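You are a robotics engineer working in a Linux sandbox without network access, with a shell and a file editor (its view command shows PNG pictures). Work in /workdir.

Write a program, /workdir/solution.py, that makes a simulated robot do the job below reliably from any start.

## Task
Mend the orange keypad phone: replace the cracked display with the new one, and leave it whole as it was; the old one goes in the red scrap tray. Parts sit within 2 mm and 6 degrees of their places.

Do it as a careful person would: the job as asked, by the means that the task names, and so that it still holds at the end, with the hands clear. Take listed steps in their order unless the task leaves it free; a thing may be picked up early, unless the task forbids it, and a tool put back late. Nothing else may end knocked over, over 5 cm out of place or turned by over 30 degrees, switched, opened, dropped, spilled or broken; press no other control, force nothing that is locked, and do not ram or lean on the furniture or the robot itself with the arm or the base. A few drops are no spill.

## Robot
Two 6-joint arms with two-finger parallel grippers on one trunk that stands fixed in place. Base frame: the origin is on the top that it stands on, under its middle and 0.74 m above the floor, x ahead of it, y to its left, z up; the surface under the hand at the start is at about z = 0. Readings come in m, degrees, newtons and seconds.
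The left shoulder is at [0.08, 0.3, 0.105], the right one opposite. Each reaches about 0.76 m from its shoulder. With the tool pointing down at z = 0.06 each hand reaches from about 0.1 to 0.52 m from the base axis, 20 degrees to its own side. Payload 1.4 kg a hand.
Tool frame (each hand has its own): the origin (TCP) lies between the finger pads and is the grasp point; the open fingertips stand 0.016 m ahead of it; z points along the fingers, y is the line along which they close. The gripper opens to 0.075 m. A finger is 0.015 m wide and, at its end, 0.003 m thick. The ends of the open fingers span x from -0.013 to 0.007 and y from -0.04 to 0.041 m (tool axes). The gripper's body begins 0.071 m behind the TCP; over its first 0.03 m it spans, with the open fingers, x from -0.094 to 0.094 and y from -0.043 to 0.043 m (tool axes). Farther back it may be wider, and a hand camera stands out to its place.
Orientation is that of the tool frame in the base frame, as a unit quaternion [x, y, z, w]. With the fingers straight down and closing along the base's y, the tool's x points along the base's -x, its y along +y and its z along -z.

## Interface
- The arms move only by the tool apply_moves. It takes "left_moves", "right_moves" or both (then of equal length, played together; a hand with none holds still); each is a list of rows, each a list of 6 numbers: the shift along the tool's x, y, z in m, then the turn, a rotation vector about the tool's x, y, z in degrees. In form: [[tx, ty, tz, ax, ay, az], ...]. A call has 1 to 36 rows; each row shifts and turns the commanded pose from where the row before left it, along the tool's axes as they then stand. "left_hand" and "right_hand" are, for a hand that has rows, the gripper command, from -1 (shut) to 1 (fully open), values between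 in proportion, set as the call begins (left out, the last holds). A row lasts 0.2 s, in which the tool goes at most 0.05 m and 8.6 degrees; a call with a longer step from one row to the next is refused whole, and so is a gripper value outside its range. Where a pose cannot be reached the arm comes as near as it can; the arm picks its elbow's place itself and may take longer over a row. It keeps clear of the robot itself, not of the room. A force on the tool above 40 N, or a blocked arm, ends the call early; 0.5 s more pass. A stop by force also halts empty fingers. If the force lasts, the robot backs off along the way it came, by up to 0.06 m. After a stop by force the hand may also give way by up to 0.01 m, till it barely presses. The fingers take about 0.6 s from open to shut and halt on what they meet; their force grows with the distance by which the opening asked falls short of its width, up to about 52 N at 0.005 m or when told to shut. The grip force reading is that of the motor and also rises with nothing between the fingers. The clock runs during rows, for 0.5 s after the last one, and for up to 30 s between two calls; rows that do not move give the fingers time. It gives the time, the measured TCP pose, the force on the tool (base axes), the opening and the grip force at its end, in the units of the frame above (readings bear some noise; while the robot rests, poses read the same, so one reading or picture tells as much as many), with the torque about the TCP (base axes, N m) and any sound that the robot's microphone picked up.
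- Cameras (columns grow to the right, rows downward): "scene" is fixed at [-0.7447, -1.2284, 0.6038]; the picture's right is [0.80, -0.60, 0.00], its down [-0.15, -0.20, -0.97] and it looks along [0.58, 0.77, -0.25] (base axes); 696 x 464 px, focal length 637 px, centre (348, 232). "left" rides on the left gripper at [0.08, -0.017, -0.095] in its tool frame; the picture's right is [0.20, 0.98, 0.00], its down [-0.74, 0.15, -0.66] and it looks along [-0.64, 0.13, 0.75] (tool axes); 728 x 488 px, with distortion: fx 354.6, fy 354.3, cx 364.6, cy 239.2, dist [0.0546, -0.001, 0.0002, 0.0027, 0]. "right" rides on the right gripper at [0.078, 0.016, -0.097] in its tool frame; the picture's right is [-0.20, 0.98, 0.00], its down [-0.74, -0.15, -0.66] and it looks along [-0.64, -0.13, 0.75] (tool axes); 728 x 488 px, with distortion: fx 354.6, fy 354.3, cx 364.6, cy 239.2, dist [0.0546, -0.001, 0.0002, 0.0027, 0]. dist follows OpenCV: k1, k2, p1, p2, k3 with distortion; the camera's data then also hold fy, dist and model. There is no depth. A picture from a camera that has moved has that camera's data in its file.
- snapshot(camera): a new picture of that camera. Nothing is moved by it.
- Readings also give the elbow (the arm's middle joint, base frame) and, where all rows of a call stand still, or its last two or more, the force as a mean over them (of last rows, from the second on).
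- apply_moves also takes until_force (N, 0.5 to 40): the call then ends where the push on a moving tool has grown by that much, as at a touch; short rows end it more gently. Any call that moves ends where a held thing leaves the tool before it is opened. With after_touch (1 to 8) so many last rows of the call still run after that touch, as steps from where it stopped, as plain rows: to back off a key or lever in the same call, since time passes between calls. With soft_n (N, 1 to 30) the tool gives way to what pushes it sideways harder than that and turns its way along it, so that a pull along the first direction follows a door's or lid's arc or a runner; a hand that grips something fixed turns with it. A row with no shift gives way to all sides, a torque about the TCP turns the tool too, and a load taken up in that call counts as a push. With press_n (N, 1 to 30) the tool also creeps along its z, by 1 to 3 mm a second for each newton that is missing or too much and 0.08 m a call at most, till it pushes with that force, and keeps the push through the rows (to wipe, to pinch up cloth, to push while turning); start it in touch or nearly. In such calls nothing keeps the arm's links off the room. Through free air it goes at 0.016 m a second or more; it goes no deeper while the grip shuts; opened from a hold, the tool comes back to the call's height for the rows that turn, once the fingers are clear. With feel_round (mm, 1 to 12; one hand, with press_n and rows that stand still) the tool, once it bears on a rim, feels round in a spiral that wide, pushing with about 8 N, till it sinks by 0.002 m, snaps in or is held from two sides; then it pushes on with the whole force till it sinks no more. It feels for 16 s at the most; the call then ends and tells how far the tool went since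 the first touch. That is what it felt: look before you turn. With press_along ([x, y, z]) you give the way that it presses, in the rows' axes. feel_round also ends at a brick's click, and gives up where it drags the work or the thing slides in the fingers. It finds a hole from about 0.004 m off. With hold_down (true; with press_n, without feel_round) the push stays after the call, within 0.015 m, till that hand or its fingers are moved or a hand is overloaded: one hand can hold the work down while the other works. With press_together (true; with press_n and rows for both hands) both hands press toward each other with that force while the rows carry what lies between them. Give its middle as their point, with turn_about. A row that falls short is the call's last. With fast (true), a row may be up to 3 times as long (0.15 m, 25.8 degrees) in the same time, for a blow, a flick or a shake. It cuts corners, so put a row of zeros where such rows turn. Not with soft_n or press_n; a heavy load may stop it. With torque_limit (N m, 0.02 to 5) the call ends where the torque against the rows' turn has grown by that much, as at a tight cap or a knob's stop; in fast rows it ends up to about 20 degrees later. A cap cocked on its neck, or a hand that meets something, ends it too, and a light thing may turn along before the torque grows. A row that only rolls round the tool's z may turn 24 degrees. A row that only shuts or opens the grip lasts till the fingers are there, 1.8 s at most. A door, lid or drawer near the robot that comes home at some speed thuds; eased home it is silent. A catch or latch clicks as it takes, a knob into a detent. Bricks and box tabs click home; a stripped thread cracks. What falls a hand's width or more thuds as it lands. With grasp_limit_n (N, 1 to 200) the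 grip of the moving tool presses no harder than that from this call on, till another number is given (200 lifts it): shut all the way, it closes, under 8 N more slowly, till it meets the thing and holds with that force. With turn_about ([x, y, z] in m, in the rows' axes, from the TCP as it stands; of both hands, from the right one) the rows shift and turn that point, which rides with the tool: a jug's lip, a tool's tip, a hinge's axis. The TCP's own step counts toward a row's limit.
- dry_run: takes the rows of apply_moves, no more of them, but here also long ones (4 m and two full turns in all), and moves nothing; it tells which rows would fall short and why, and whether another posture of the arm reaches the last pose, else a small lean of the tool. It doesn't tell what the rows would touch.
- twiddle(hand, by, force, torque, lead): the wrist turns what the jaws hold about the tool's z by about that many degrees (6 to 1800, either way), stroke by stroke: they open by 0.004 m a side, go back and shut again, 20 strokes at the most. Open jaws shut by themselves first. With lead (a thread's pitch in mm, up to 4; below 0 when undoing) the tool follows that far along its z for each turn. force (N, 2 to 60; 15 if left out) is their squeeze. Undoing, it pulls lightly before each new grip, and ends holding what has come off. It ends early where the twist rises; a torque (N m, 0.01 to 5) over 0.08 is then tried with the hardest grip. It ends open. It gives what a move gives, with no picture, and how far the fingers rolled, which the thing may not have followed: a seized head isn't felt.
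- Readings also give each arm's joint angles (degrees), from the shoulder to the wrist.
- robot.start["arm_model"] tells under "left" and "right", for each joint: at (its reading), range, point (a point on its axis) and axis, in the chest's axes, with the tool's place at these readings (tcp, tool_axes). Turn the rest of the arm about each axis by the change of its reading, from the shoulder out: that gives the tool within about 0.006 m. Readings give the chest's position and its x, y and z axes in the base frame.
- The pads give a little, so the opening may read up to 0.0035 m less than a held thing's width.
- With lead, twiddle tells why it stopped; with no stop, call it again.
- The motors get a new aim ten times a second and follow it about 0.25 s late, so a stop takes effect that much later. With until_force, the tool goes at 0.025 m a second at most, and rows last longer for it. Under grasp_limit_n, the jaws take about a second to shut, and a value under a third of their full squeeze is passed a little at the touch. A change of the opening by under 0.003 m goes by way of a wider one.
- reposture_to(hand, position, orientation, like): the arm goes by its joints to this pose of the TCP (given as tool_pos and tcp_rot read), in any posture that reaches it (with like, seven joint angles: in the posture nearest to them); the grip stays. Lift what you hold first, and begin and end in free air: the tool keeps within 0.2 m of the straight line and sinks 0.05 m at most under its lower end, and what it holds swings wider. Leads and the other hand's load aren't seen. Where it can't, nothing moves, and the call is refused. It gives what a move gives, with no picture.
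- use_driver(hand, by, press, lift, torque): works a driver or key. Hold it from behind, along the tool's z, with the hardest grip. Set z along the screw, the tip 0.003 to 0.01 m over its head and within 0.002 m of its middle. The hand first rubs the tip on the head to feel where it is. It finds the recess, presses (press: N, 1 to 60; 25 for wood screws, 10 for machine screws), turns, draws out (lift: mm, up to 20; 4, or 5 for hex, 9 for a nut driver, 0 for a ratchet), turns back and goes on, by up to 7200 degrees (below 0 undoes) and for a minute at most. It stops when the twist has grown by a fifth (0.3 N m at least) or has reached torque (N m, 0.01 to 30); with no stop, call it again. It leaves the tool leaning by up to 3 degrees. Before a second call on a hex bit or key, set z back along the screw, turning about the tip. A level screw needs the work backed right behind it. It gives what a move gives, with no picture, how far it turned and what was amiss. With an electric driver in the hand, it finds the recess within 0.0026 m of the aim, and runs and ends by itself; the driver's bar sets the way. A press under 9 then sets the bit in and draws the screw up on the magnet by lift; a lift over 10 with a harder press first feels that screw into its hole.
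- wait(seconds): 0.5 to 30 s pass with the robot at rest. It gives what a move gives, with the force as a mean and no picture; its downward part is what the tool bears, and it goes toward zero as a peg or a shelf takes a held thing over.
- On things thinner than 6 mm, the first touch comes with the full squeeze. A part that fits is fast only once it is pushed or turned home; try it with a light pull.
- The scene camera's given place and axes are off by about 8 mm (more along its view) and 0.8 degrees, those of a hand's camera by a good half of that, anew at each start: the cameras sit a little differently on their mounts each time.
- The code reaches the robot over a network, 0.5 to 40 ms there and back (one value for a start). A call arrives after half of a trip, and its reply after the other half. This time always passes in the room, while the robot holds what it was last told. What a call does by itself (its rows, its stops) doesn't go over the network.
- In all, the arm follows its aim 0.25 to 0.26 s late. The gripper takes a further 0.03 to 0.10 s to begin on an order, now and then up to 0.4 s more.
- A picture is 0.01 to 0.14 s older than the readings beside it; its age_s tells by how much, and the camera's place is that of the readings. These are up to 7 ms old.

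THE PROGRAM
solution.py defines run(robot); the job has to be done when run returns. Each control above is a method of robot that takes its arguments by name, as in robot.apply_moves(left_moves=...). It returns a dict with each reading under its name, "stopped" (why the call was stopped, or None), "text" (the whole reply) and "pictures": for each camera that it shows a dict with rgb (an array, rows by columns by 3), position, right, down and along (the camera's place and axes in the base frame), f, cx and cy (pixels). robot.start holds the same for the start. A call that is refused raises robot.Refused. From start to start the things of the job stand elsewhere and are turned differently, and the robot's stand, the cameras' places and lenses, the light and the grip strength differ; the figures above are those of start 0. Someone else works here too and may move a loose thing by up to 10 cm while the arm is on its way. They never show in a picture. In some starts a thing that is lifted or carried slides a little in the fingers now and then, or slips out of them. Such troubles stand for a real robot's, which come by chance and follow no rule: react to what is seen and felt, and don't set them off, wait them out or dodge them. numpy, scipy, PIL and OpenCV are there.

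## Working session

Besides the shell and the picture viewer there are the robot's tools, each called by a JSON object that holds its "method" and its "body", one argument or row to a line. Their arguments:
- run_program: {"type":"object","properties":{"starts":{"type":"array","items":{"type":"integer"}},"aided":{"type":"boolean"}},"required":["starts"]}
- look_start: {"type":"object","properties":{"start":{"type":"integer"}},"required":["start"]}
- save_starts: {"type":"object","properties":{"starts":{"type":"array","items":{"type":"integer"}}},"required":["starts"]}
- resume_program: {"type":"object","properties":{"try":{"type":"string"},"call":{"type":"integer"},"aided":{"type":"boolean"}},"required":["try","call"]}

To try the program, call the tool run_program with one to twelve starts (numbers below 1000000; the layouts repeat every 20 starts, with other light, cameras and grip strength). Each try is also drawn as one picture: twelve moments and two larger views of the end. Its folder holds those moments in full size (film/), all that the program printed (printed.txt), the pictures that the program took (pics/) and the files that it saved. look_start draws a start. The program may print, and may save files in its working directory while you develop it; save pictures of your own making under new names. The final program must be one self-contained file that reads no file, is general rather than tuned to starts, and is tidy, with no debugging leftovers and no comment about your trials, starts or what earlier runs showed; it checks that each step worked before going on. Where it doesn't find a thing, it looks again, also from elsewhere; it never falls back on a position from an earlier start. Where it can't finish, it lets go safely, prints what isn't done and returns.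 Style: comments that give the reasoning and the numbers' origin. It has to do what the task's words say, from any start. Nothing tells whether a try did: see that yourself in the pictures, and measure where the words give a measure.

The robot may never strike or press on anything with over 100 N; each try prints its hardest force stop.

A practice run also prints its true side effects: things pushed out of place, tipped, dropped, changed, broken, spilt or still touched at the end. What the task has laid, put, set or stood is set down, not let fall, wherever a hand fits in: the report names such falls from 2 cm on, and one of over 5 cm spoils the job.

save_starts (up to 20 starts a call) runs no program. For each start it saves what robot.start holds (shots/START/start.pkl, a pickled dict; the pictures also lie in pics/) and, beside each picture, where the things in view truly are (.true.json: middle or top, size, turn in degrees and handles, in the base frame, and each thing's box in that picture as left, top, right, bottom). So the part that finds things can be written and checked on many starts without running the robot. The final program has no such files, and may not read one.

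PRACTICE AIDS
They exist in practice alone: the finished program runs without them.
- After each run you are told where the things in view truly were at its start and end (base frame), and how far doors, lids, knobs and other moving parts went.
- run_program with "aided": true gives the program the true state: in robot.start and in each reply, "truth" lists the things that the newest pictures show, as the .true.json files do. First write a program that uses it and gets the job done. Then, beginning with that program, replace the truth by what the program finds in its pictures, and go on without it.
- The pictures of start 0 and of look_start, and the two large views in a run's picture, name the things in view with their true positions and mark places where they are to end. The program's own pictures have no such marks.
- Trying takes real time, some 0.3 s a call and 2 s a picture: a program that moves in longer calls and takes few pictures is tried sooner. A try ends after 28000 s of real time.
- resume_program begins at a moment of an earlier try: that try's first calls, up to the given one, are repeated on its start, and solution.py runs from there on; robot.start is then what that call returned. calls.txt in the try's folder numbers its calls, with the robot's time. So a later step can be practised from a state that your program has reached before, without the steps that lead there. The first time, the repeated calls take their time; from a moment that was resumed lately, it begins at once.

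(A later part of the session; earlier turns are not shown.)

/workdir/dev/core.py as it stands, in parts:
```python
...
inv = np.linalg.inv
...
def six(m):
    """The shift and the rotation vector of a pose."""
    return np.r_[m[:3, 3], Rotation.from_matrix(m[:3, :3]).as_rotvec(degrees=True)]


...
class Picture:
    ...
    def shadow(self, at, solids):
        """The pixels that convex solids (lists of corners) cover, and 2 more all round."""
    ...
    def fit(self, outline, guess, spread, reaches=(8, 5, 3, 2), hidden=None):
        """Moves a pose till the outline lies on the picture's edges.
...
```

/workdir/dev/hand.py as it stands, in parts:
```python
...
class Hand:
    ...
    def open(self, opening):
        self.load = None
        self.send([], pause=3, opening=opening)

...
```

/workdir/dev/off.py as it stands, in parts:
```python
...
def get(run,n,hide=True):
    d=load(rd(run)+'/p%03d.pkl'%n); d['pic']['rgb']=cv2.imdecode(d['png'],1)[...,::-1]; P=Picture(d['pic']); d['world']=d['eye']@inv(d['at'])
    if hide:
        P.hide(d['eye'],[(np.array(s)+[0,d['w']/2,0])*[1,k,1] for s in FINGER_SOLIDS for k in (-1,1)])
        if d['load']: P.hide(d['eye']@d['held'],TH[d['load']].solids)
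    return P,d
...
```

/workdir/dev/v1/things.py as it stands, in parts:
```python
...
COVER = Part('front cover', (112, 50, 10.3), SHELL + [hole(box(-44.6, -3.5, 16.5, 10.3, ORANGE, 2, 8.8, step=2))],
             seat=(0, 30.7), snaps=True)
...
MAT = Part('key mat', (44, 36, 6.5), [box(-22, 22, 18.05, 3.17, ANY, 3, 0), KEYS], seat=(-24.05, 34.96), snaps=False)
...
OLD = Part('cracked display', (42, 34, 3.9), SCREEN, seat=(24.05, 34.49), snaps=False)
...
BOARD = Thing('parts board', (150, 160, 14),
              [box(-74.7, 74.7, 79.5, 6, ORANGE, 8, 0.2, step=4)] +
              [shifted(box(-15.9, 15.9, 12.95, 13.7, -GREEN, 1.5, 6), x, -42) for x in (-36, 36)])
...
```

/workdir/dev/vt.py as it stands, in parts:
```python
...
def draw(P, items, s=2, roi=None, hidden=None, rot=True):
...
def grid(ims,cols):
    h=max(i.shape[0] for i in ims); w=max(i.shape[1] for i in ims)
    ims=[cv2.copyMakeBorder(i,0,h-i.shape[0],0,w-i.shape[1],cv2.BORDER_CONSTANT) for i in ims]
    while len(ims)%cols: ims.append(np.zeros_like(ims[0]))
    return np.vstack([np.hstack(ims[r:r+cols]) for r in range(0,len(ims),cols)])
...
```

```bash
cd /workdir; cat dev/job.py; cat dev/dbg.py; cat dev/sum.sh; cat dev/ed.py
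```

```text
# ------------------------------------------------------------------ the job

OVER_ALL = 47.0     # a height that clears the phone (41.5), the tallest thing, with the arm's error
BITE = 0.8          # the fingertips end this far above a part's foot: lower, they would land on the phone's body
# Grips across a part's middle. Near the arm's foot the hand leans away from it; a tip is 12 mm long.
GRIPS = [pose(x, 0, BITE + 6 * np.sin(np.radians(lean)), ry=lean) for x, lean in ((0, 0), (5, 0), (5, 7), (5, 14), (5, 21))]


class Job:
    def __init__(self, robot):
        self.hand = Hand(robot)
        self.where = {}                                 # where each thing was seen last
        self.score = 0
        self.fitted = {COVER, MAT, RETAINER, OLD}       # the parts that sit in the phone
        # How uncertain the six joints' bias and the phone's x, y, z and yaw are.
        self.doubt = np.diag(np.square([2.0] * 6 + [30, 30, 4, 10]))

    # -------------------------------------------------------------- seeing

    def world(self):
        """The pose of the base frame in the camera's frame."""
        return self.hand.eye @ inv(self.hand.at())

    def sight_phone(self, picture, loose=None, learn=True):
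        """Corrects the hand's pose by the phone in a picture, in which a loose part may lie on it."""
        hand, phone = self.hand, self.where[PHONE]
        marks = [PHONE.outline] if COVER in self.fitted else [PLATE, RIM]
        marks.append(SEATED_KEYS if MAT in self.fitted else DOMES)
        hidden = picture.shadow(loose[1], loose[0].solids) if loose else None
        at, share, hits = picture.fit(np.vstack(marks), self.world() @ phone, (2, 2, 2, 1, 1, 1), (4, 3, 2), hidden)
        if share < 0.55 or hits < 50:
            raise Trouble('cannot see the phone in its clamp')
        self.learn(inv(at) @ hand.eye, learn)

    def learn(self, grip, lasting=True):
        """Takes in where the grip was seen in the phone's frame.

        The hand's error comes mostly from a steady bias of each joint, which a Kalman filter estimates
        together with the phone's place. A hand that presses is bent, so nothing lasting is learnt from it."""
        hand = self.hand
        angles = hand.arm.solve(hand.reading())
        if lasting:
            at, slopes = hand.arm.chain(angles + hand.bias)
            seen = self.where[PHONE] @ grip
            swing = np.r_[np.radians(np.cross([0, 0, 1], seen[:3, 3] - self.where[PHONE][:3, 3])), 0, 0, 1]
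            slopes = np.c_[slopes, -np.eye(6)[:, :3], -swing]
            noise = np.diag(np.square([0.7, 0.7, 0.7, 0.3, 0.3, 0.3]))      # play in the gears
            gain = self.doubt @ slopes.T @ inv(slopes @ self.doubt @ slopes.T + noise)
            change = gain @ offset(at, seen)
            self.doubt -= gain @ slopes @ self.doubt
            hand.bias += change[:6]
            self.where[PHONE] = moved(self.where[PHONE], np.r_[change[6:9], 0, 0, change[9]])
        hand.rest = offset(hand.arm.chain(angles + hand.bias)[0], self.where[PHONE] @ grip)

    def measure(self, thing, picture, guess, reach=9.0, slack=0.0):
        """A thing's pose near a guess, or None. Most of its edges in view must lie where its shape puts them."""
        world = self.world()
        lean = 3 if thing is PHONE else 1.5     # the phone is seen before the hand's tilt is known
        hidden, coverage = np.zeros_like(picture.hidden), 0.3
        if not isinstance(thing, Part):
            guess = pose(*guess[:3, 3], rz=yaw_of(guess))
        if thing in (BOARD, TRAY):
            # They are too big for a near view, and what lies on them hides more.
            coverage = 0.17 if thing in self.where else 0.3
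            for part in {COVER, MAT, RETAINER, OLD} - self.fitted - {self.hand.load}:
                hidden |= picture.shadow(world @ self.where[part], part.solids)
        guesses = [world @ guess @ pose(rz=yaw) for yaw in range(-6, 7, 2)]
        starts = [world @ guess] + picture.search(thing.outline, guesses, lattice(reach, reach, 6, 1.5), 2)[:2]
        fits = [picture.fit(thing.outline, start, (3, 3, 5, lean, lean, 3), (6, 4, 3, 2), hidden) for start in starts]
        at, share, hits = max(fits, key=lambda fit: fit[1] * fit[2])
        least = 0.85 if thing is BOARD else 0.72       # turned by 90 degrees, the board still matches to 0.7
        if share > least - slack and hits > coverage * len(thing.outline) and looks_right(thing, picture, at):
            self.score = share
            return inv(world) @ at
        return None

    def spot(self, thing, picture):
        """The places anywhere in a picture where a thing seems to lie, at any yaw."""
        world = self.world()
        cells = lattice(700, 700, 0, 50) + [0, 0, thing.level]
        ahead = carry_points(world, cells)
        in_view = (np.abs(picture.project(ahead) - picture.centre) < picture.centre + 20).all(1)
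        cells = cells[in_view & (ahead[:, 2] > 60) & (norm(ahead, axis=1) < 380)]
        yaws = range(-90, 90, 8) if thing is TRAY else range(-180, 180, 8)      # the tray's two ends are alike
        guesses = [world @ pose(*cell, rz=yaw) for cell in cells for yaw in yaws]
        tried = []
        for at in picture.search(thing.outline[::len(thing.outline) // 100 + 1], guesses, lattice(27, 27, 0, 3), 4):
            if all(norm(six(inv(other) @ at) * [1, 1, 1, 0, 0, 0.4]) > 7 for other in tried):
                tried.append(at)
            if len(tried) == 4:
                break
        places = [(self.measure(thing, picture, inv(world) @ at, slack=0.07), self.score) for at in tried]
        return [at for at, _ in sorted(places, key=lambda place: -place[1]) if at is not None]

    def views(self, around):
        """Takes pictures of the bench, nearest to a point first. The hand keeps to the work's own patch:

        the leaflet stands beyond the tray, and the wall beyond the board."""
        far, left = self.where[PHONE][:2, 3] + [70, 215] if PHONE in self.where else (280, 400)
        bench = [np.array([x, y]) for x in np.linspace(150, far, 3) for y in np.arange(left, -90, -110)]
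        around = np.clip(around, (150, -90), (far, left))
        for x, y in [around] + sorted(bench, key=lambda point: norm(point - around)):
            # From this height the camera has the 90 by 200 mm under the hand in clear view. A load stays low.
            goal = pose(x, y, OVER_ALL if self.hand.load else 115)
            if self.hand.reaches(goal):
                self.travel(goal)
                yield self.hand.look()

    def find(self, thing, viewpoint):
        """Looks for a thing where it was seen last, then all round; each find is confirmed from a viewpoint near it."""
        def guesses():
            last = self.where.get(thing)
            if last is not None:
                yield last
            for picture in self.views((self.where.get(PHONE, self.hand.at()) if last is None else last)[:2, 3]):
                yield from self.spot(thing, picture)

        for guess in guesses():
            goals = (moved(viewpoint(guess), [ahead, 0, 0, 0, 0, 0]) for ahead in (0, 15, 30, 45))
            goal = next(filter(self.hand.reaches, goals), None)
            if goal is not None:
                self.travel(goal)
                picture = self.hand.look()
                at = self.measure(thing, picture, guess, reach=12)
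                if at is not None:
                    self.where[thing] = at
                    return picture
        raise Trouble(f'cannot find the {thing.name}')

    # -------------------------------------------------------------- moving

    def travel(self, goal, **options):
        """Goes up, across and down, with the fingertips or the load's foot just high enough."""
        hand = self.hand
        start = hand.at()
        hang = -carry_points(hand.held, np.vstack(hand.load.solids))[:, 2].min() if hand.load else -4.0
        floor = OVER_ALL + max(hang, 0 if hand.load else 4) + (self.where[PHONE][2, 3] if PHONE in self.where else 0)
        ends = [moved(at, [0, 0, max(floor - at[2, 3], 0), 0, 0, 0]) for at in (start, goal)]
        change = offset(*ends)
        way = [moved(ends[0], change * share) for share in np.linspace(0, 1, 2 + int(norm(change[:2]) / 20))]
        for at in way[1:-1]:
            # The arm meets its own foot if the grip comes within 130 mm of it, or the low camera within 80.
            for point, room in (np.zeros(3), 145), (inv(hand.eye)[:3, 3], 100 if at[2, 3] < 90 else 0):
                x, y, _ = carry_points(at, point) - hand.arm.points[0]
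                if abs(y) < room:
                    at[0, 3] += max(np.sqrt(room ** 2 - y ** 2) - x, 0)
        if norm(change[:2]) < 4:
            way = []
        hand.trim[:] = 0
        hand.go(*way, goal, step=25 if hand.load else 35, **options)
        if norm(offset(hand.reading(), hand.command)[:3]) > 8:
            # In free air, weight and friction leave less than that, so the robot has cut some rows short.
            hand.command = hand.reading()
            hand.go(goal)

    def above(self, at, height=OVER_ALL + 4):
        """The level pose over a place, at its yaw."""
        return pose(at[0, 3], at[1, 3], height + self.where[PHONE][2, 3], rz=yaw_of(at))

    def holding(self, at):
        """The hand's pose that brings its load to a pose."""
        return at @ inv(self.hand.held)

    def load_at(self):
        return self.hand.at() @ self.hand.held

    # -------------------------------------------------------------- steps

    def survey(self):
        """Finds the phone, learns the hand's error from it, and makes sure that all else is there before opening it."""
        hand = self.hand
        hand.open(WIDEST)
        start = hand.at()
        hand.go(pose(200, start[1, 3], 115), step=30)
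        picture = self.find(PHONE, lambda at: pose(at[0, 3] - 15, at[1, 3], 90, rz=np.clip(yaw_of(at), -45, 45)))
        if not hand.calibrated:
            raise Trouble('cannot see the fingers')
        grip = inv(self.where[PHONE]) @ hand.at()
        self.where[PHONE] = pose(*self.where[PHONE][:2, 3], 0, rz=yaw_of(self.where[PHONE]))
        self.learn(grip)
        missing = [BOARD, TRAY, NEW]
        for picture in self.views(self.where[PHONE][:2, 3] - [30, 0]):
            for thing in missing[:]:
                for at in self.spot(thing, picture)[:1]:
                    self.where[thing] = at
                    missing.remove(thing)
            if not missing:
                break
        if missing:
            raise Trouble('cannot find the ' + ', the '.join(thing.name for thing in missing))
        for part in self.fitted:
            self.where[part] = self.where[PHONE] @ part.seat

    def in_phone(self, at):
        x, y, z = (inv(self.where[PHONE]) @ at)[:3, 3]
        return abs(x) < 60 and abs(y) < 25 and z > 20

    def locate(self, part):
        """Finds a part and leaves the open hand over it."""
        hand = self.hand
        if abs(hand.opening() - WIDEST) > 3:
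            hand.open(WIDEST)
        picture = self.find(part, lambda at: self.above(at))
        if self.in_phone(self.where[part]):
            seen = self.world() @ self.where[part]
            self.sight_phone(picture, None if part in self.fitted else (part, seen))
            self.where[part] = inv(self.world()) @ seen

    def pick(self, part):
        """Grips a part across its middle and lifts it a little."""
        hand = self.hand
        room = part.width + 11
        grip = next((grip for grip in GRIPS if hand.reaches(self.where[part] @ grip)), None)
        if grip is None:
            raise Trouble(f'the {part.name} lies out of reach')
        hand.open(room)
        self.travel(self.where[part] @ pose(z=part.height + 7) @ grip)
        for _ in range(5):
            hand.settle(self.where[part] @ grip, (1.2, 1.2, 0.45))
            at = self.measure(part, hand.look(), self.where[part], reach=3)
            if at is None:
                raise Trouble(f'the {part.name} is no longer between the fingers')
            self.where[part] = at
            if (np.abs((inv(at) @ hand.at() - grip)[:3, 3]) < (2, 2, 0.7)).all():
                break
        else:
            raise Trouble(f'the fingers do not get down beside the {part.name}')
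        start = hand.at()
        hand.held = inv(start) @ self.where[part]
        hand.held[1, 3] = 0
        hand.shut(part)
        self.fitted.discard(part)
        # The snaps let go at about 5 N, which the soft arm builds up over 7 mm.
        hand.go(moved(start, [0, 0, 16, 0, 0, 0]), step=3)
        hand.look()
        self.where[part] = self.load_at()
        if self.where[part][2, 3] - (start @ hand.held)[2, 3] < 5:
            raise Trouble(f'the {part.name} does not come up')

    def let_go(self):
        """Opens the fingers where they stand and rises clear."""
        hand = self.hand
        part = hand.load
        self.where[part] = self.load_at()
        here = hand.at()
        hand.go(here)
        hand.open(part.width + 9)
        hand.go(*[moved(here, [0, 0, up, 0, 0, 0]) for up in (3, 7, 12, max(OVER_ALL + 4 - here[2, 3], 16))])

    def set_down(self, thing, place):
        """Lays the load on a place of the board or the tray, which is looked at again first."""
        hand = self.hand

        def spot_on(at, share=1.0):
            return pose(*carry_points(at, share * place[:3, 3]), rz=yaw_of(at if thing is BOARD else self.where[PHONE]))

        self.find(thing, lambda at: self.holding(self.above(spot_on(at, 0.4), OVER_ALL)))
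        goal = self.holding(spot_on(self.where[thing]))
        self.travel(moved(goal, [0, 0, 8, 0, 0, 0]))
        hand.settle(moved(goal, [0, 0, 8, 0, 0, 0]), 1.5)
        for depth in range(3, 16, 3):
            hand.send([hand.aim(moved(goal, [0, 0, -depth, 0, 0, 0]))], step=2)
            # It has landed once the hand stays 2 mm above its command, which is more than friction leaves.
            if hand.at()[2, 3] - (goal[2, 3] - depth) > 2:
                return self.let_go()
        raise Trouble(f'the {hand.load.name} finds no ground on the {thing.name}')

    def misfit(self, part, at):
        """How far a part's corners lie from their places in the seat: at most sideways, and at most above."""
        corners = block(-part.length / 2, part.length / 2, -part.width / 2, part.width / 2, 0, 0)
        miss = carry_points(inv(self.where[PHONE] @ part.seat) @ at, corners) - corners
        return np.abs(miss[:, :2]).max(), miss[:, 2].max()

    def push(self, part, stages, pivot=(0, 0, 0)):
        """Leads the load through stages: (shift and turn about a pivot, from its seat; force; rows to get there)."""
        hand, phone = self.hand, self.where[PHONE]
        anchor = phone @ part.seat @ pose(*pivot)
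        commands = []
        for (a, force_a, _), (b, force_b, count) in zip(stages, stages[1:]):
            for row in np.linspace(np.r_[a, force_a], np.r_[b, force_b], count + 1)[1:]:
                at = anchor @ pose(*row[:6])
                commands.append(hand.aim(self.holding(at @ inv(pose(*pivot))), phone[:3, :3] @ row[6:], at[:3, 3]))
        hand.send(commands)

    def slide_in(self, part):
        """Puts a loose part between its guides, which leave 0.3 mm of play and have no chamfer.

        The arm can't stop that exactly, so the guides steer. Tilted, the part sets its far left corner down
        3 mm inside them, while its other corners clear their 2 mm. It slides left to the guide, lowers its
        far edge, slides ahead to the guides, and lowers the rest. Half a degree of yaw centres its near end."""
        corner = (part.length / 2, part.width / 2, 0)
        start = (-2.5, -3, 4, -6, 5, 0.5)
        anchor = self.where[PHONE] @ part.seat @ pose(*corner)
        self.hand.settle(self.holding(anchor @ pose(*start) @ inv(pose(*corner))), 0.8)
        self.push(part, [(start, (0, 0, 0), 0),
                         ((-2.5, -3, 0, -6, 5, 0.5), (0, 0, -1.5), 4),
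                         ((-2.5, 0.3, 0, -6, 5, 0.5), (0, 3.5, -1.2), 5),
                         ((-2.5, 0.3, 0, 0.5, 5, 0.5), (0, 1.5, -1.5), 5),
                         ((0.3, 0.3, 0, 0.5, 5, 0.5), (4.5, 0.5, -1), 6),
                         ((0.3, 0.3, 0, 0, -0.5, 0.5), (2, 1.5, -2), 6),
                         ((0, 0, 0, 0, 0, 0), (0, 0, -2), 3)], corner)

    def snap_on(self, part):
        """Lowers a part on its snaps, which draw it in from 1 mm off. Circling under a light push helps them."""
        home = (0, 0, 0, 0, 0, 0)
        start = (0, 0, 6.5, 0, 0, 0)
        self.hand.settle(self.holding(self.where[PHONE] @ part.seat @ pose(*start)), (0.5, 0.5, 1))
        circle = [(home, (1.5 * np.cos(angle), 1.5 * np.sin(angle), -3), 2) for angle in np.radians(range(0, 361, 60))]
        self.push(part, [(start, (0, 0, 0), 0), (home, (0, 0, -2), 6), *circle, (home, (0, 0, -5), 2)])

    def insert(self, part):
        """Seats the load in the phone, and lets go only when it is seen to be down."""
        hand = self.hand
        home = (0, 0, 0, 0, 0, 0)
        self.travel(self.holding(self.above(self.where[PHONE] @ part.seat, OVER_ALL)))
        for _ in range(8):
            self.sight_phone(hand.look())
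            hand.heard = ''
            (self.snap_on if part.snaps else self.slide_in)(part)
            self.sight_phone(hand.look(), learn=False)
            aside, up = self.misfit(part, self.load_at())
            if part.snaps and aside < 1.2:
                # Twice the force that the snaps need, and a third of what lifts the body out of its clamp.
                self.push(part, [(home, (0, 0, -5), 0), (home, (0, 0, -11), 4), (home, (0, 0, -2), 4)])
                if 'snap' in hand.heard:
                    return self.let_go()
            elif aside < 1.2 and up < 1.6:
                return self.let_go()
            hand.go(moved(hand.at(), [0, 0, 12, 0, 0, 0]), step=3)
        raise Trouble(f'the {part.name} does not go into its seat')

    def bring(self, part, target):
        """Moves a part to the phone, the board or the tray, and looks whether it is there."""
        for _ in range(4):
            self.locate(part)
            if self.arrived(part, target):
                return
            self.pick(part)
            if target is PHONE:
                self.insert(part)
            else:
                self.set_down(target, PARKING[part] if target is BOARD else pose(z=4))
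        raise Trouble(f'the {part.name} does not stay where it is put')

    def arrived(self, part, target):
        at = self.where[part]
        if target is PHONE:
            aside, up = self.misfit(part, at)
            if aside < 1.2 and up < (1.8 if part.snaps else 1.5):
                self.fitted.add(part)
            return part in self.fitted
        if target is BOARD:
            return not self.in_phone(at)
        x, y, z = (inv(self.where[TRAY]) @ at)[:3, 3]
        return abs(x) < TRAY.length / 2 and abs(y) < TRAY.width / 2 and z < 14

    def recover(self):
        """After trouble: lays down what is still held, and rises."""
        hand = self.hand
        if hand.load:
            part = hand.load
            self.set_down(*((TRAY, pose(z=4)) if part is OLD else (BOARD, PARKING[part])))
        elif hand.opening() < WIDEST - 3:
            hand.open(min(hand.opening() + 9, WIDEST))
        self.travel(self.above(hand.at()))


def run(robot):
    job = Job(robot)
    job.survey()
    steps = [(COVER, BOARD), (MAT, BOARD), (RETAINER, BOARD), (OLD, TRAY),
             (NEW, PHONE), (RETAINER, PHONE), (MAT, PHONE), (COVER, PHONE)]
    troubles = 0
    for part, target in steps:
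        while True:
            try:
                job.bring(part, target)
                break
            except Trouble as trouble:
                print(f'{trouble}; trying again')
                troubles += 1
                try:
                    job.recover()
                except Trouble as trouble:
                    print(trouble)
                    troubles = 99
                if troubles > 3:
                    print('Not done')
                    return
    job.travel(job.above(job.where[PHONE] @ pose(x=-20), 100))
    print('Done')


# ---- development only
import pickle, time, traceback
np.set_printoptions(precision=1, suppress=True, linewidth=200)
LOG = open('log.txt', 'w'); STATE = dict(n=0, job=None, t0=time.time())
def log(*a):
    print(*a, file=LOG, flush=True)
def _wrap(cls, name, after=None, before=None):
    f = getattr(cls, name)
    def g(self, *a, **k):
        if before: before(self, *a, **k)
        r = f(self, *a, **k)
        if after: after(self, r, *a, **k)
        return r
    setattr(cls, name, g)
def _init(self, r, *a): STATE['job'] = self
_wrap(Job, '__init__', _init)
_P = Picture.__init__
def _pinit(self, data):
    _P(self, data); STATE['n'] += 1; self.n = STATE['n']; j = STATE['job']
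    if j:
        h = j.hand
        pickle.dump(dict(pic={k: v for k, v in data.items() if k != 'rgb'}, eye=h.eye, at=h.at(), w=h.opening(), load=h.load and h.load.name, held=h.held,
                         where={t.name: m for t, m in j.where.items()}, fitted=[p.name for p in j.fitted], png=cv2.imencode('.png', data['rgb'][..., ::-1])[1]), open('p%03d.pkl' % self.n, 'wb'))
Picture.__init__ = _pinit
FITS = []
_wrap(Picture, 'fit', lambda s, r, o, *a, **k: FITS.append((r[1], r[2], r[2] / len(o))))
def _best():
    b = max(FITS, key=lambda f: f[0] * f[1]) if FITS else (0, 0, 0); FITS.clear(); return '%.2f/%.2f' % (b[0], b[2])
_clear = lambda *a, **k: FITS.clear()
def _rel(j, m): return six(inv(j.where[PHONE]) @ m) if PHONE in j.where else six(m)
_wrap(Job, 'measure', lambda s, r, t, p, g, **k: log('  p%d measure' % p.n, t.name, _best(), 'guess', _rel(s, g)[[0, 1, 2, 5]], None if r is None else _rel(s, r), 'hand', None if r is None else six(inv(r) @ s.hand.at())), _clear)
_wrap(Job, 'sight_phone', lambda s, r, p, *a, **k: log('  p%d phone' % p.n, _best(), 'rest', s.hand.rest), _clear)
_wrap(Hand, 'see_load', lambda s, r, p: log('  p%d held' % p.n, _best(), six(r)), _clear)
_wrap(Job, 'misfit', lambda s, r, p, at: log('  misfit', p.name, '%.2f %.2f' % r, six(inv(s.where[PHONE] @ p.seat) @ at), s.hand.heard, 'IN' if s.hand.load else 'FREE'))
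_wrap(Hand, 'shut', lambda s, r, p: log('  shut %.1f' % s.opening()))
_wrap(Job, 'survey', lambda s, r: log('bias', s.hand.bias, 'phone', six(s.where[PHONE]), 'eye', six(inv(s.hand.eye))))
for _n in ('bring', 'pick', 'insert', 'set_down', 'recover', 'let_go'):
    _wrap(Job, _n, None, lambda s, *a, _n=_n: log('%s t=%.0f real=%.0f c%d' % (_n, s.hand.reply['time_s'], time.time() - STATE['t0'], STATE['call']), *[x.name for x in a if isinstance(x, Thing)]))
_T = Trouble.__init__
def _tinit(self, m):
    _T(self, m); r = STATE['job'].hand.reply; log('TROUBLE', m, '| t', r['time_s'], 'stopped', r['stopped'], 'heard', r.get('heard'), 'hand', _rel(STATE['job'], STATE['job'].hand.at()))
Trouble.__init__ = _tinit

MOVES = open('moves.txt', 'w')
class _Spy:
    def __init__(self, r): self.r = r; self.n = 0
    def __getattr__(self, k):
        f = getattr(self.r, k)
        if k in ('start', 'Refused'): return f
        def g(**a):
            r = f(**a); self.n += 1
            if k == 'apply_moves':
                ex = {q: v for q, v in r.items() if v and not q.startswith(('left_', 'right', 'chest', 'left joints', 'text', 'time', 'pictures', 'stops so'))}
                print(self.n, r['time_s'], len(a['left_moves']), a.get('left_hand'), r['left_tool_pos'], r['left_wrist_force'], r['left_opening'], r['left_grip_force'], ex or '', file=MOVES, flush=True)
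                if ex and list(ex) != ['heard']: log('  REPLY', self.n, ex)
                elif ex: log('  heard', ex['heard'])
            STATE['call'] = self.n
            return r
        return g
_run = run
def run(robot):
    try: _run(_Spy(robot))
    finally: log('END t=%.0f real=%.0f' % (STATE['job'].hand.reply['time_s'], time.time() - STATE['t0']))
#!/bin/bash
for d in /workdir/runs/$1_*; do echo "== $(basename $d) $(grep END $d/log.txt) n=$(ls $d/p*.pkl | wc -l)"; grep -E "^TROUBLE|REPLY" $d/log.txt | cut -c1-${2:-140}; grep "heard" $d/log.txt | grep -v "TROUBLE\|heard pop$\|heard snap$" | cut -c1-100; grep -E "misfit.* -?[0-9]\.[0-9]* -?[0-9]\.[0-9]* \[" $d/log.txt | awk '{for(i=1;i<=NF;i++) if($i ~ /^[0-9-]/){printf "%s %s/%s%s ", substr($(i-1),1,3), $i, $(i+1), ($NF=="IN"?"":"f"); break}} END{print ""}'; done
def sub(f, a, b):
    f = '/workdir/dev/' + f + '.py'; s = open(f).read(); assert s.count(a) == 1, (f, s.count(a), a); open(f, 'w').write(s.replace(a, b))
```

```bash
cd /workdir; cat dev/st.py; cat dev/off.py; python3 dev/st.py 026 027 2>&1 | tail -30; grep -n "TROUBLE\|recover\|set_down" runs/027_start26/log.txt | cut -c1-200
```

```text
import re,glob,sys,numpy as np
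np.set_printoptions(precision=1,suppress=True,linewidth=200)
def arr(s): return np.array(s.split(),float)
R={}
for f in sorted(sum([glob.glob('/workdir/runs/%s_*/log.txt'%r) for r in sys.argv[1:]],[])):
    L=open(f).read().split('\n'); step=None
    for i,l in enumerate(L):
        if l.startswith('bring'): step=' '.join(l.split()[4:])
        if l.startswith('  shut'):
            m=[x for x in L[:i] if 'measure' in x][-1]; hs=[x for x in L[i:i+8] if ' held ' in x]
            if not hs: continue
            h=arr(re.findall(r'\[(.*?)\]',m)[-1]); e=arr(re.findall(r'\[(.*?)\]',hs[0])[-1]); e2=arr(re.findall(r'\[(.*?)\]',hs[min(1,len(hs)-1)])[-1])
            R.setdefault(step,[]).append((f.split('/')[3][9:],h[2],e[2]+h[2],e[0]+h[0],e[4]+h[4],e2[2]-e[2],e2[4]-e[4],float(l.split()[1])))
for k,v in R.items():
    print(k,[x[0] for x in v]); a=np.array([x[1:] for x in v])
    for n,c in zip(['tip z','rise','dx','pitch','later dz','later pitch','open'],a.T):
        if n in ('tip z','rise','pitch'): print('  %-6s'%n,c)
# offline access to dbg pickles
exec(open('/workdir/dev/core.py').read()); exec(open('/workdir/dev/things.py').read()); exec(open('/workdir/dev/hand.py').read()); exec(open('/workdir/dev/job.py').read()); exec(open('/workdir/dev/vt.py').read())
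TH={t.name:t for t in (COVER,MAT,RETAINER,OLD,NEW,PHONE,TRAY,BOARD)}
def rd(run): return glob.glob('/workdir/runs/%s*'%run)[0]
def get(run,n,hide=True):
    d=load(rd(run)+'/p%03d.pkl'%n); d['pic']['rgb']=cv2.imdecode(d['png'],1)[...,::-1]; P=Picture(d['pic']); d['world']=d['eye']@inv(d['at'])
    if hide:
        P.hide(d['eye'],[(np.array(s)+[0,d['w']/2,0])*[1,k,1] for s in FINGER_SOLIDS for k in (-1,1)])
        if d['load']: P.hide(d['eye']@d['held'],TH[d['load']].solids)
    return P,d
def show(run,ns,cols=3,s=0.75,roi=None):
    ims=[]
    for n in ns:
        r=run
        if isinstance(n,tuple): r,n=n
        P,d=get(r,n); im=draw(P,[],s,roi); cv2.putText(im,'%s p%d'%(r,n),(4,14),0,0.5,(0,255,255),1); ims.append(im)
    cv2.imwrite('/workdir/v/m.jpg',grid(ims,cols),[1,88])
  rise   [ 0.5  0.3  0.   0.2  0.7  0.2 -0.4  0.8  0.3  0.8  0.2 -0.1]
  pitch  [ 0.   0.2  0.   0.2  0.   0.2 -0.4 -0.1  0.1  0.1  0.1 -0.2]
key mat parts board ['0', '18', '3', '5', '21', '24', '26', '27', '28', '29', '30', '31']
  tip z  [0.4 1.  0.9 1.  1.  1.  1.3 1.3 0.8 1.  1.1 0.6]
  rise   [-0.1  0.2 -0.4  0.8  0.6  0.2  0.8  0.7  0.6  0.8  0.4 -0.2]
  pitch  [ 0.2  0.2 -0.1  0.1 -0.2 -1.3 -0.3  0.2 -0.2 -0.9  0.   0.1]
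retainer parts board ['0', '18', '3', '5', '21', '24', '26', '27', '28', '29', '30', '31']
  tip z  [0.8 0.6 0.8 0.4 0.9 0.5 0.7 1.3 0.9 0.9 0.9 0.9]
  rise   [ 0.4  0.4  0.   0.2  0.6  0.2 -0.2  1.5  0.1  0.6  0.1  0.2]
  pitch  [0.4 0.2 0.2 0.3 0.2 0.2 0.  0.5 0.1 0.  0.2 0.1]
cracked display scrap tray ['0', '18', '3', '5', '21', '24', '26', '27', '28', '29', '30', '31']
  tip z  [0.4 0.2 0.7 1.1 0.4 0.6 1.2 0.9 0.8 1.1 1.3 0.5]
  rise   [ 0.1  0.   0.1  0.6  0.1  0.3 -0.2  1.1  0.4  1.4  0.5  0.5]
  pitch  [ 0.4 -0.2  0.   0.   0.   0.  -0.3  0.5  0.2  0.6 -0.1  0.3]
new display orange phone ['0', '18', '3', '5', '21', '24', '26', '27', '28', '29', '30', '31']
  tip z  [0.2 0.7 0.2 0.6 1.1 1.2 0.5 0.7 0.8 0.9 1.  1. ]
  rise   [ 0.  -0.5  0.3  0.1 -0.2  0.6 -0.9 -0.4  0.  -0.2  0.  -0.1]
  pitch  [-0.1  0.   0.2 -0.3 -0.2 -0.4 -0.4 -0.3 -0.2 -0.7 -0.1  0.1]
retainer orange phone ['0', '18', '3', '5', '21', '24', '26', '26', '27', '28', '29', '30', '31']
  tip z  [0.3 0.7 0.5 0.4 0.5 0.6 0.2 0.7 0.4 0.3 0.3 0.6 0.1]
  rise   [ 0.7  1.3  0.9  0.8 -0.2  0.2  1.6  1.8  2.1  0.3  1.3  1.3  0.7]
  pitch  [ 0.2  0.2 -0.2  0.2  0.2 -0.1  0.3  0.   0.   0.3 -0.1  0.   0.6]
key mat orange phone ['0', '18', '18', '3', '5', '21', '24', '27', '28', '29', '30', '31']
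  tip z  [0.8 1.2 0.4 1.  0.7 1.  1.2 0.4 0.8 0.9 0.6 0.5]
  rise   [0.4 0.2 0.4 1.1 0.2 1.  1.5 1.8 0.8 1.1 0.5 0.9]
  pitch  [ 0.   0.1 -0.1 -0.4  0.1  0.  -0.2 -0.5  0.  -0.1 -0.2  0. ]
front cover orange phone ['0', '18', '3', '5', '21', '24', '27', '28', '29', '30', '31']
  tip z  [0.5 1.4 1.1 1.  0.5 1.4 1.  0.5 0.7 0.5 0.3]
  rise   [0.3 0.5 1.4 0.7 1.1 0.7 0.4 0.4 0.2 0.6 0.2]
  pitch  [ 0.1  0.  -0.2 -0.1  0.1 -0.1  0.   0.1  0.  -0.1  0.1]
43:set_down t=54 real=146 c35 parts board
55:set_down t=80 real=195 c59 parts board
68:set_down t=108 real=244 c85 parts board
80:set_down t=136 real=291 c111 scrap tray
150:TROUBLE the retainer does not go into its seat | t 302.2 stopped None heard None hand [ 24.4   0.2  44.9   2.2 -10.   -0.5]
151:recover t=302 real=534 c229
152:set_down t=302 real=534 c229 parts board
204:TROUBLE the retainer does not go into its seat | t 436.5 stopped None heard None hand [26.4  0.2 44.7  1.7 -9.4 -0.1]
205:recover t=436 real=707 c325
206:set_down t=436 real=707 c325 parts board
308:TROUBLE cannot find the parts board | t 552.1 stopped None heard None hand [-136.4 -222.9   45.9    0.6    0.4   -0.7]
```

```bash
cd /workdir; sed -n 204,225p runs/027_start26/log.txt | cut -c1-170; grep -h "measure parts board" runs/027_*/log.txt | grep -v None | awk '{print $5}' | sort | awk '{printf "%s ", $1}' | cut -c1-900
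```

```text
TROUBLE the retainer does not go into its seat | t 436.5 stopped None heard None hand [26.4  0.2 44.7  1.7 -9.4 -0.1]
recover t=436 real=707 c325
set_down t=436 real=707 c325 parts board
  p73 held 0.87/0.54 [-2.  -0.   3.  -1.2 10.6  0.3]
  p73 measure parts board 0.67/0.23 guess [  2.1 159.7   1.9  -0.5] None hand None
  p74 held 0.91/0.57 [-2.  -0.   2.9 -0.8 10.9  0.1]
  p74 measure parts board 0.88/0.44 guess [ -3.1 163.1   1.7   3. ] [ -0.4 161.3   2.    0.2   0.1   0.1] hand [ 0.5 -2.4 45.6 -0.  -0.1 -1. ]
  p74 measure parts board 0.70/0.22 guess [ -2.7 164.6   1.7 179. ] None hand None
  p74 measure parts board 0.54/0.27 guess [ -1.2  79.5   1.7 179. ] None hand None
  p74 measure parts board 0.89/0.44 guess [-11.7 166.    1.7  11. ] [ -0.4 161.2   1.9   0.2   0.    0.1] hand [ 0.5 -2.4 45.8  0.  -0.  -1. ]
  p75 held 0.90/0.56 [-2.   0.   3.  -0.5 10.6  0.4]
  p75 measure parts board 0.71/0.24 guess [ -0.4 161.2   1.9   0.1] None hand None
  p76 held 0.91/0.57 [-2.1 -0.   3.  -0.5 10.9  0.4]
  p76 measure parts board 0.66/0.24 guess [ -0.4 161.3   2.    0.1] None hand None
  p77 held 0.88/0.56 [-1.4 -0.   2.2 -0.5 10.6  0.1]
  p77 measure parts board 0.67/0.15 guess [ -2.5 176.6   1.7 179. ] None hand None
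  p77 measure parts board 0.25/0.19 guess [  25.8  -58.5    1.7 -173. ] None hand None
  p77 measure parts board 0.96/0.31 guess [  1.1 168.7   1.7  -5. ] [ -0.9 159.9   3.3   0.3   0.6  -0.1] hand [-31.  -54.2  42.8  -0.2  -0.8  -0.6]
  p77 measure parts board 0.96/0.31 guess [ -3.1 163.1   1.7   3. ] [ -0.9 159.9   3.3   0.2   0.5  -0.1] hand [-30.9 -54.2  42.8  -0.2  -0.7  -0.6]
  p78 held 0.90/0.56 [-1.8 -0.   2.7 -0.4 10.7  0.3]
  p78 measure parts board 0.68/0.25 guess [ -0.9 159.9   3.3  -0.1] None hand None
  p79 held 0.90/0.56 [-1.8  0.   2.7 -0.4 10.7  0.3]
0.82/0.21 0.84/0.18 0.88/0.44 0.88/0.56 0.88/0.56 0.89/0.27 0.89/0.44 0.91/0.58 0.92/0.57 0.93/0.69 0.94/0.83 0.95/0.50 0.95/0.57 0.95/0.65 0.95/0.77 0.96/0.31 0.96/0.31 0.96/0.71 0.97/0.23 0.97/0.27 0.97/0.51 0.97/0.90 0.98/0.18 0.98/0.22 0.98/0.34 0.98/0.44 0.98/0.44 0.98/0.63 0.98/0.74 0.98/0.81 0.98/0.84 0.98/0.90 0.99/0.25 0.99/0.38 0.99/0.38 0.99/0.47 0.99/0.62 0.99/0.75 1.00/0.19 1.00/0.19 1.00/0.24 1.00/0.28 1.00/0.29 1.00/0.37 1.00/0.41 1.00/0.42 1.00/0.44 1.00/0.48 
```

```bash
cd /workdir; grep -n "def draw" -A14 dev/vt.py; cat > /tmp/a.py <<'E'
exec(open('/workdir/dev/off.py').read())
ims=[]
for n in (73,74):
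    P,d=get('027_start26',n); at=d['world']@d['where']['parts board']
    at2,sh,h=P.fit(BOARD.outline,at,(3,3,5,1.5,1.5,3),(6,4,3,2)); print(sh,h)
    ims.append(draw(P,[(BOARD.outline,at2)],1,None))
cv2.imwrite('/workdir/v/m.jpg',grid(ims,2),[1,88])
E
python3 /tmp/a.py
```

```text
43:def draw(P, items, s=2, roi=None, hidden=None, rot=True):
44-    im=cv2.resize((255*(P.rgb[...,::-1]/255)**0.8).astype(np.uint8),None,fx=s,fy=s,interpolation=cv2.INTER_CUBIC)
45-    hidden=P.hidden if hidden is None else hidden
46-    for it in items:
47-        o,at=it[:2]; h=hidden if len(it)<3 or it[2] is None else hidden|it[2]
48-        pts,uv,n,c=P.edges_in_view(o,at,h)
49-        if len(uv)==0: continue
50-        off,con=P.find_edges(uv,n,c,2,h)
51-        for u,d,k in zip(uv,off,con):
52-            cv2.circle(im,tuple(((u+.5)*s*16-8).round().astype(int)),16,(0,255,0) if abs(d)<1 and k>0.06 else (0,0,255),-1,cv2.LINE_AA,4)
53-    if roi: im=im[int(roi[2]*s):int(roi[3]*s),int(roi[0]*s):int(roi[1]*s)]
54-    return cv2.rotate(im,cv2.ROTATE_180) if rot else im
55-def grid(ims,cols):
56-    h=max(i.shape[0] for i in ims); w=max(i.shape[1] for i in ims)
57-    ims=[cv2.copyMakeBorder(i,0,h-i.shape[0],0,w-i.shape[1],cv2.BORDER_CONSTANT) for i in ims]
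0.4915254237288136 87
0.6553398058252428 135
```

View /workdir/v/m.jpg

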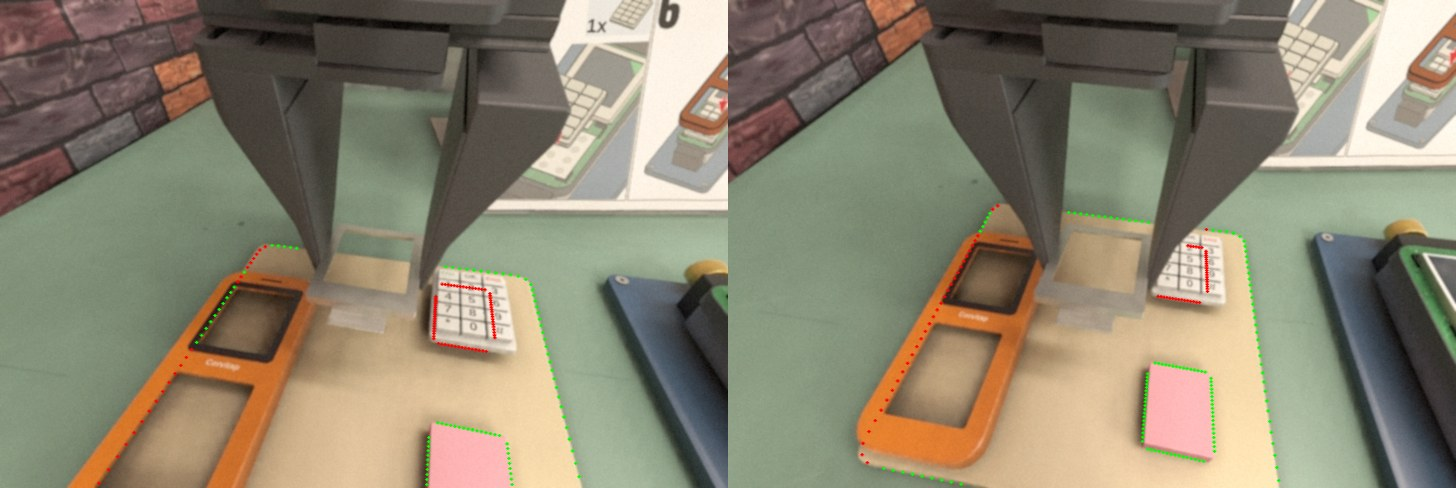

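```bash
cd /workdir; cat > /tmp/a.py <<'E'
exec(open('/workdir/dev/off.py').read())
ims=[]
for n in (73,75):
    P,d=get('027_start26',n); at=d['world']@d['where']['parts board']
    hid=np.zeros_like(P.hidden)
    print(d['fitted'],d['load'])
    for p in (COVER,MAT,OLD): hid|=P.shadow(d['world']@d['where'][p.name],p.solids); print(p.name,six(inv(d['where']['parts board'])@d['where'][p.name]))
    at2,sh,h=P.fit(BOARD.outline,at,(3,3,5,1.5,1.5,3),(6,4,3,2),hid); print(sh,h)
    P.rgb[hid>0]*=0.7
    ims.append(draw(P,[(BOARD.outline,at2,hid)],1,None))
cv2.imwrite('/workdir/v/m.jpg',grid(ims,2),[1,88])
E
python3 /tmp/a.py
```

```text
['new display'] retainer
front cover [-8.786 57.98   3.894  0.544  0.699 -1.866]
key mat [ 39.611 -49.038  12.563   0.512   0.498  -0.751]
cracked display [  69.832 -321.806    4.588   -0.363    1.079   -1.101]
0.67 67
['new display'] retainer
front cover [-8.786 57.98   3.894  0.544  0.699 -1.866]
key mat [ 39.611 -49.038  12.563   0.512   0.498  -0.751]
cracked display [  69.832 -321.806    4.588   -0.363    1.079   -1.101]
0.7291666666666666 70
```

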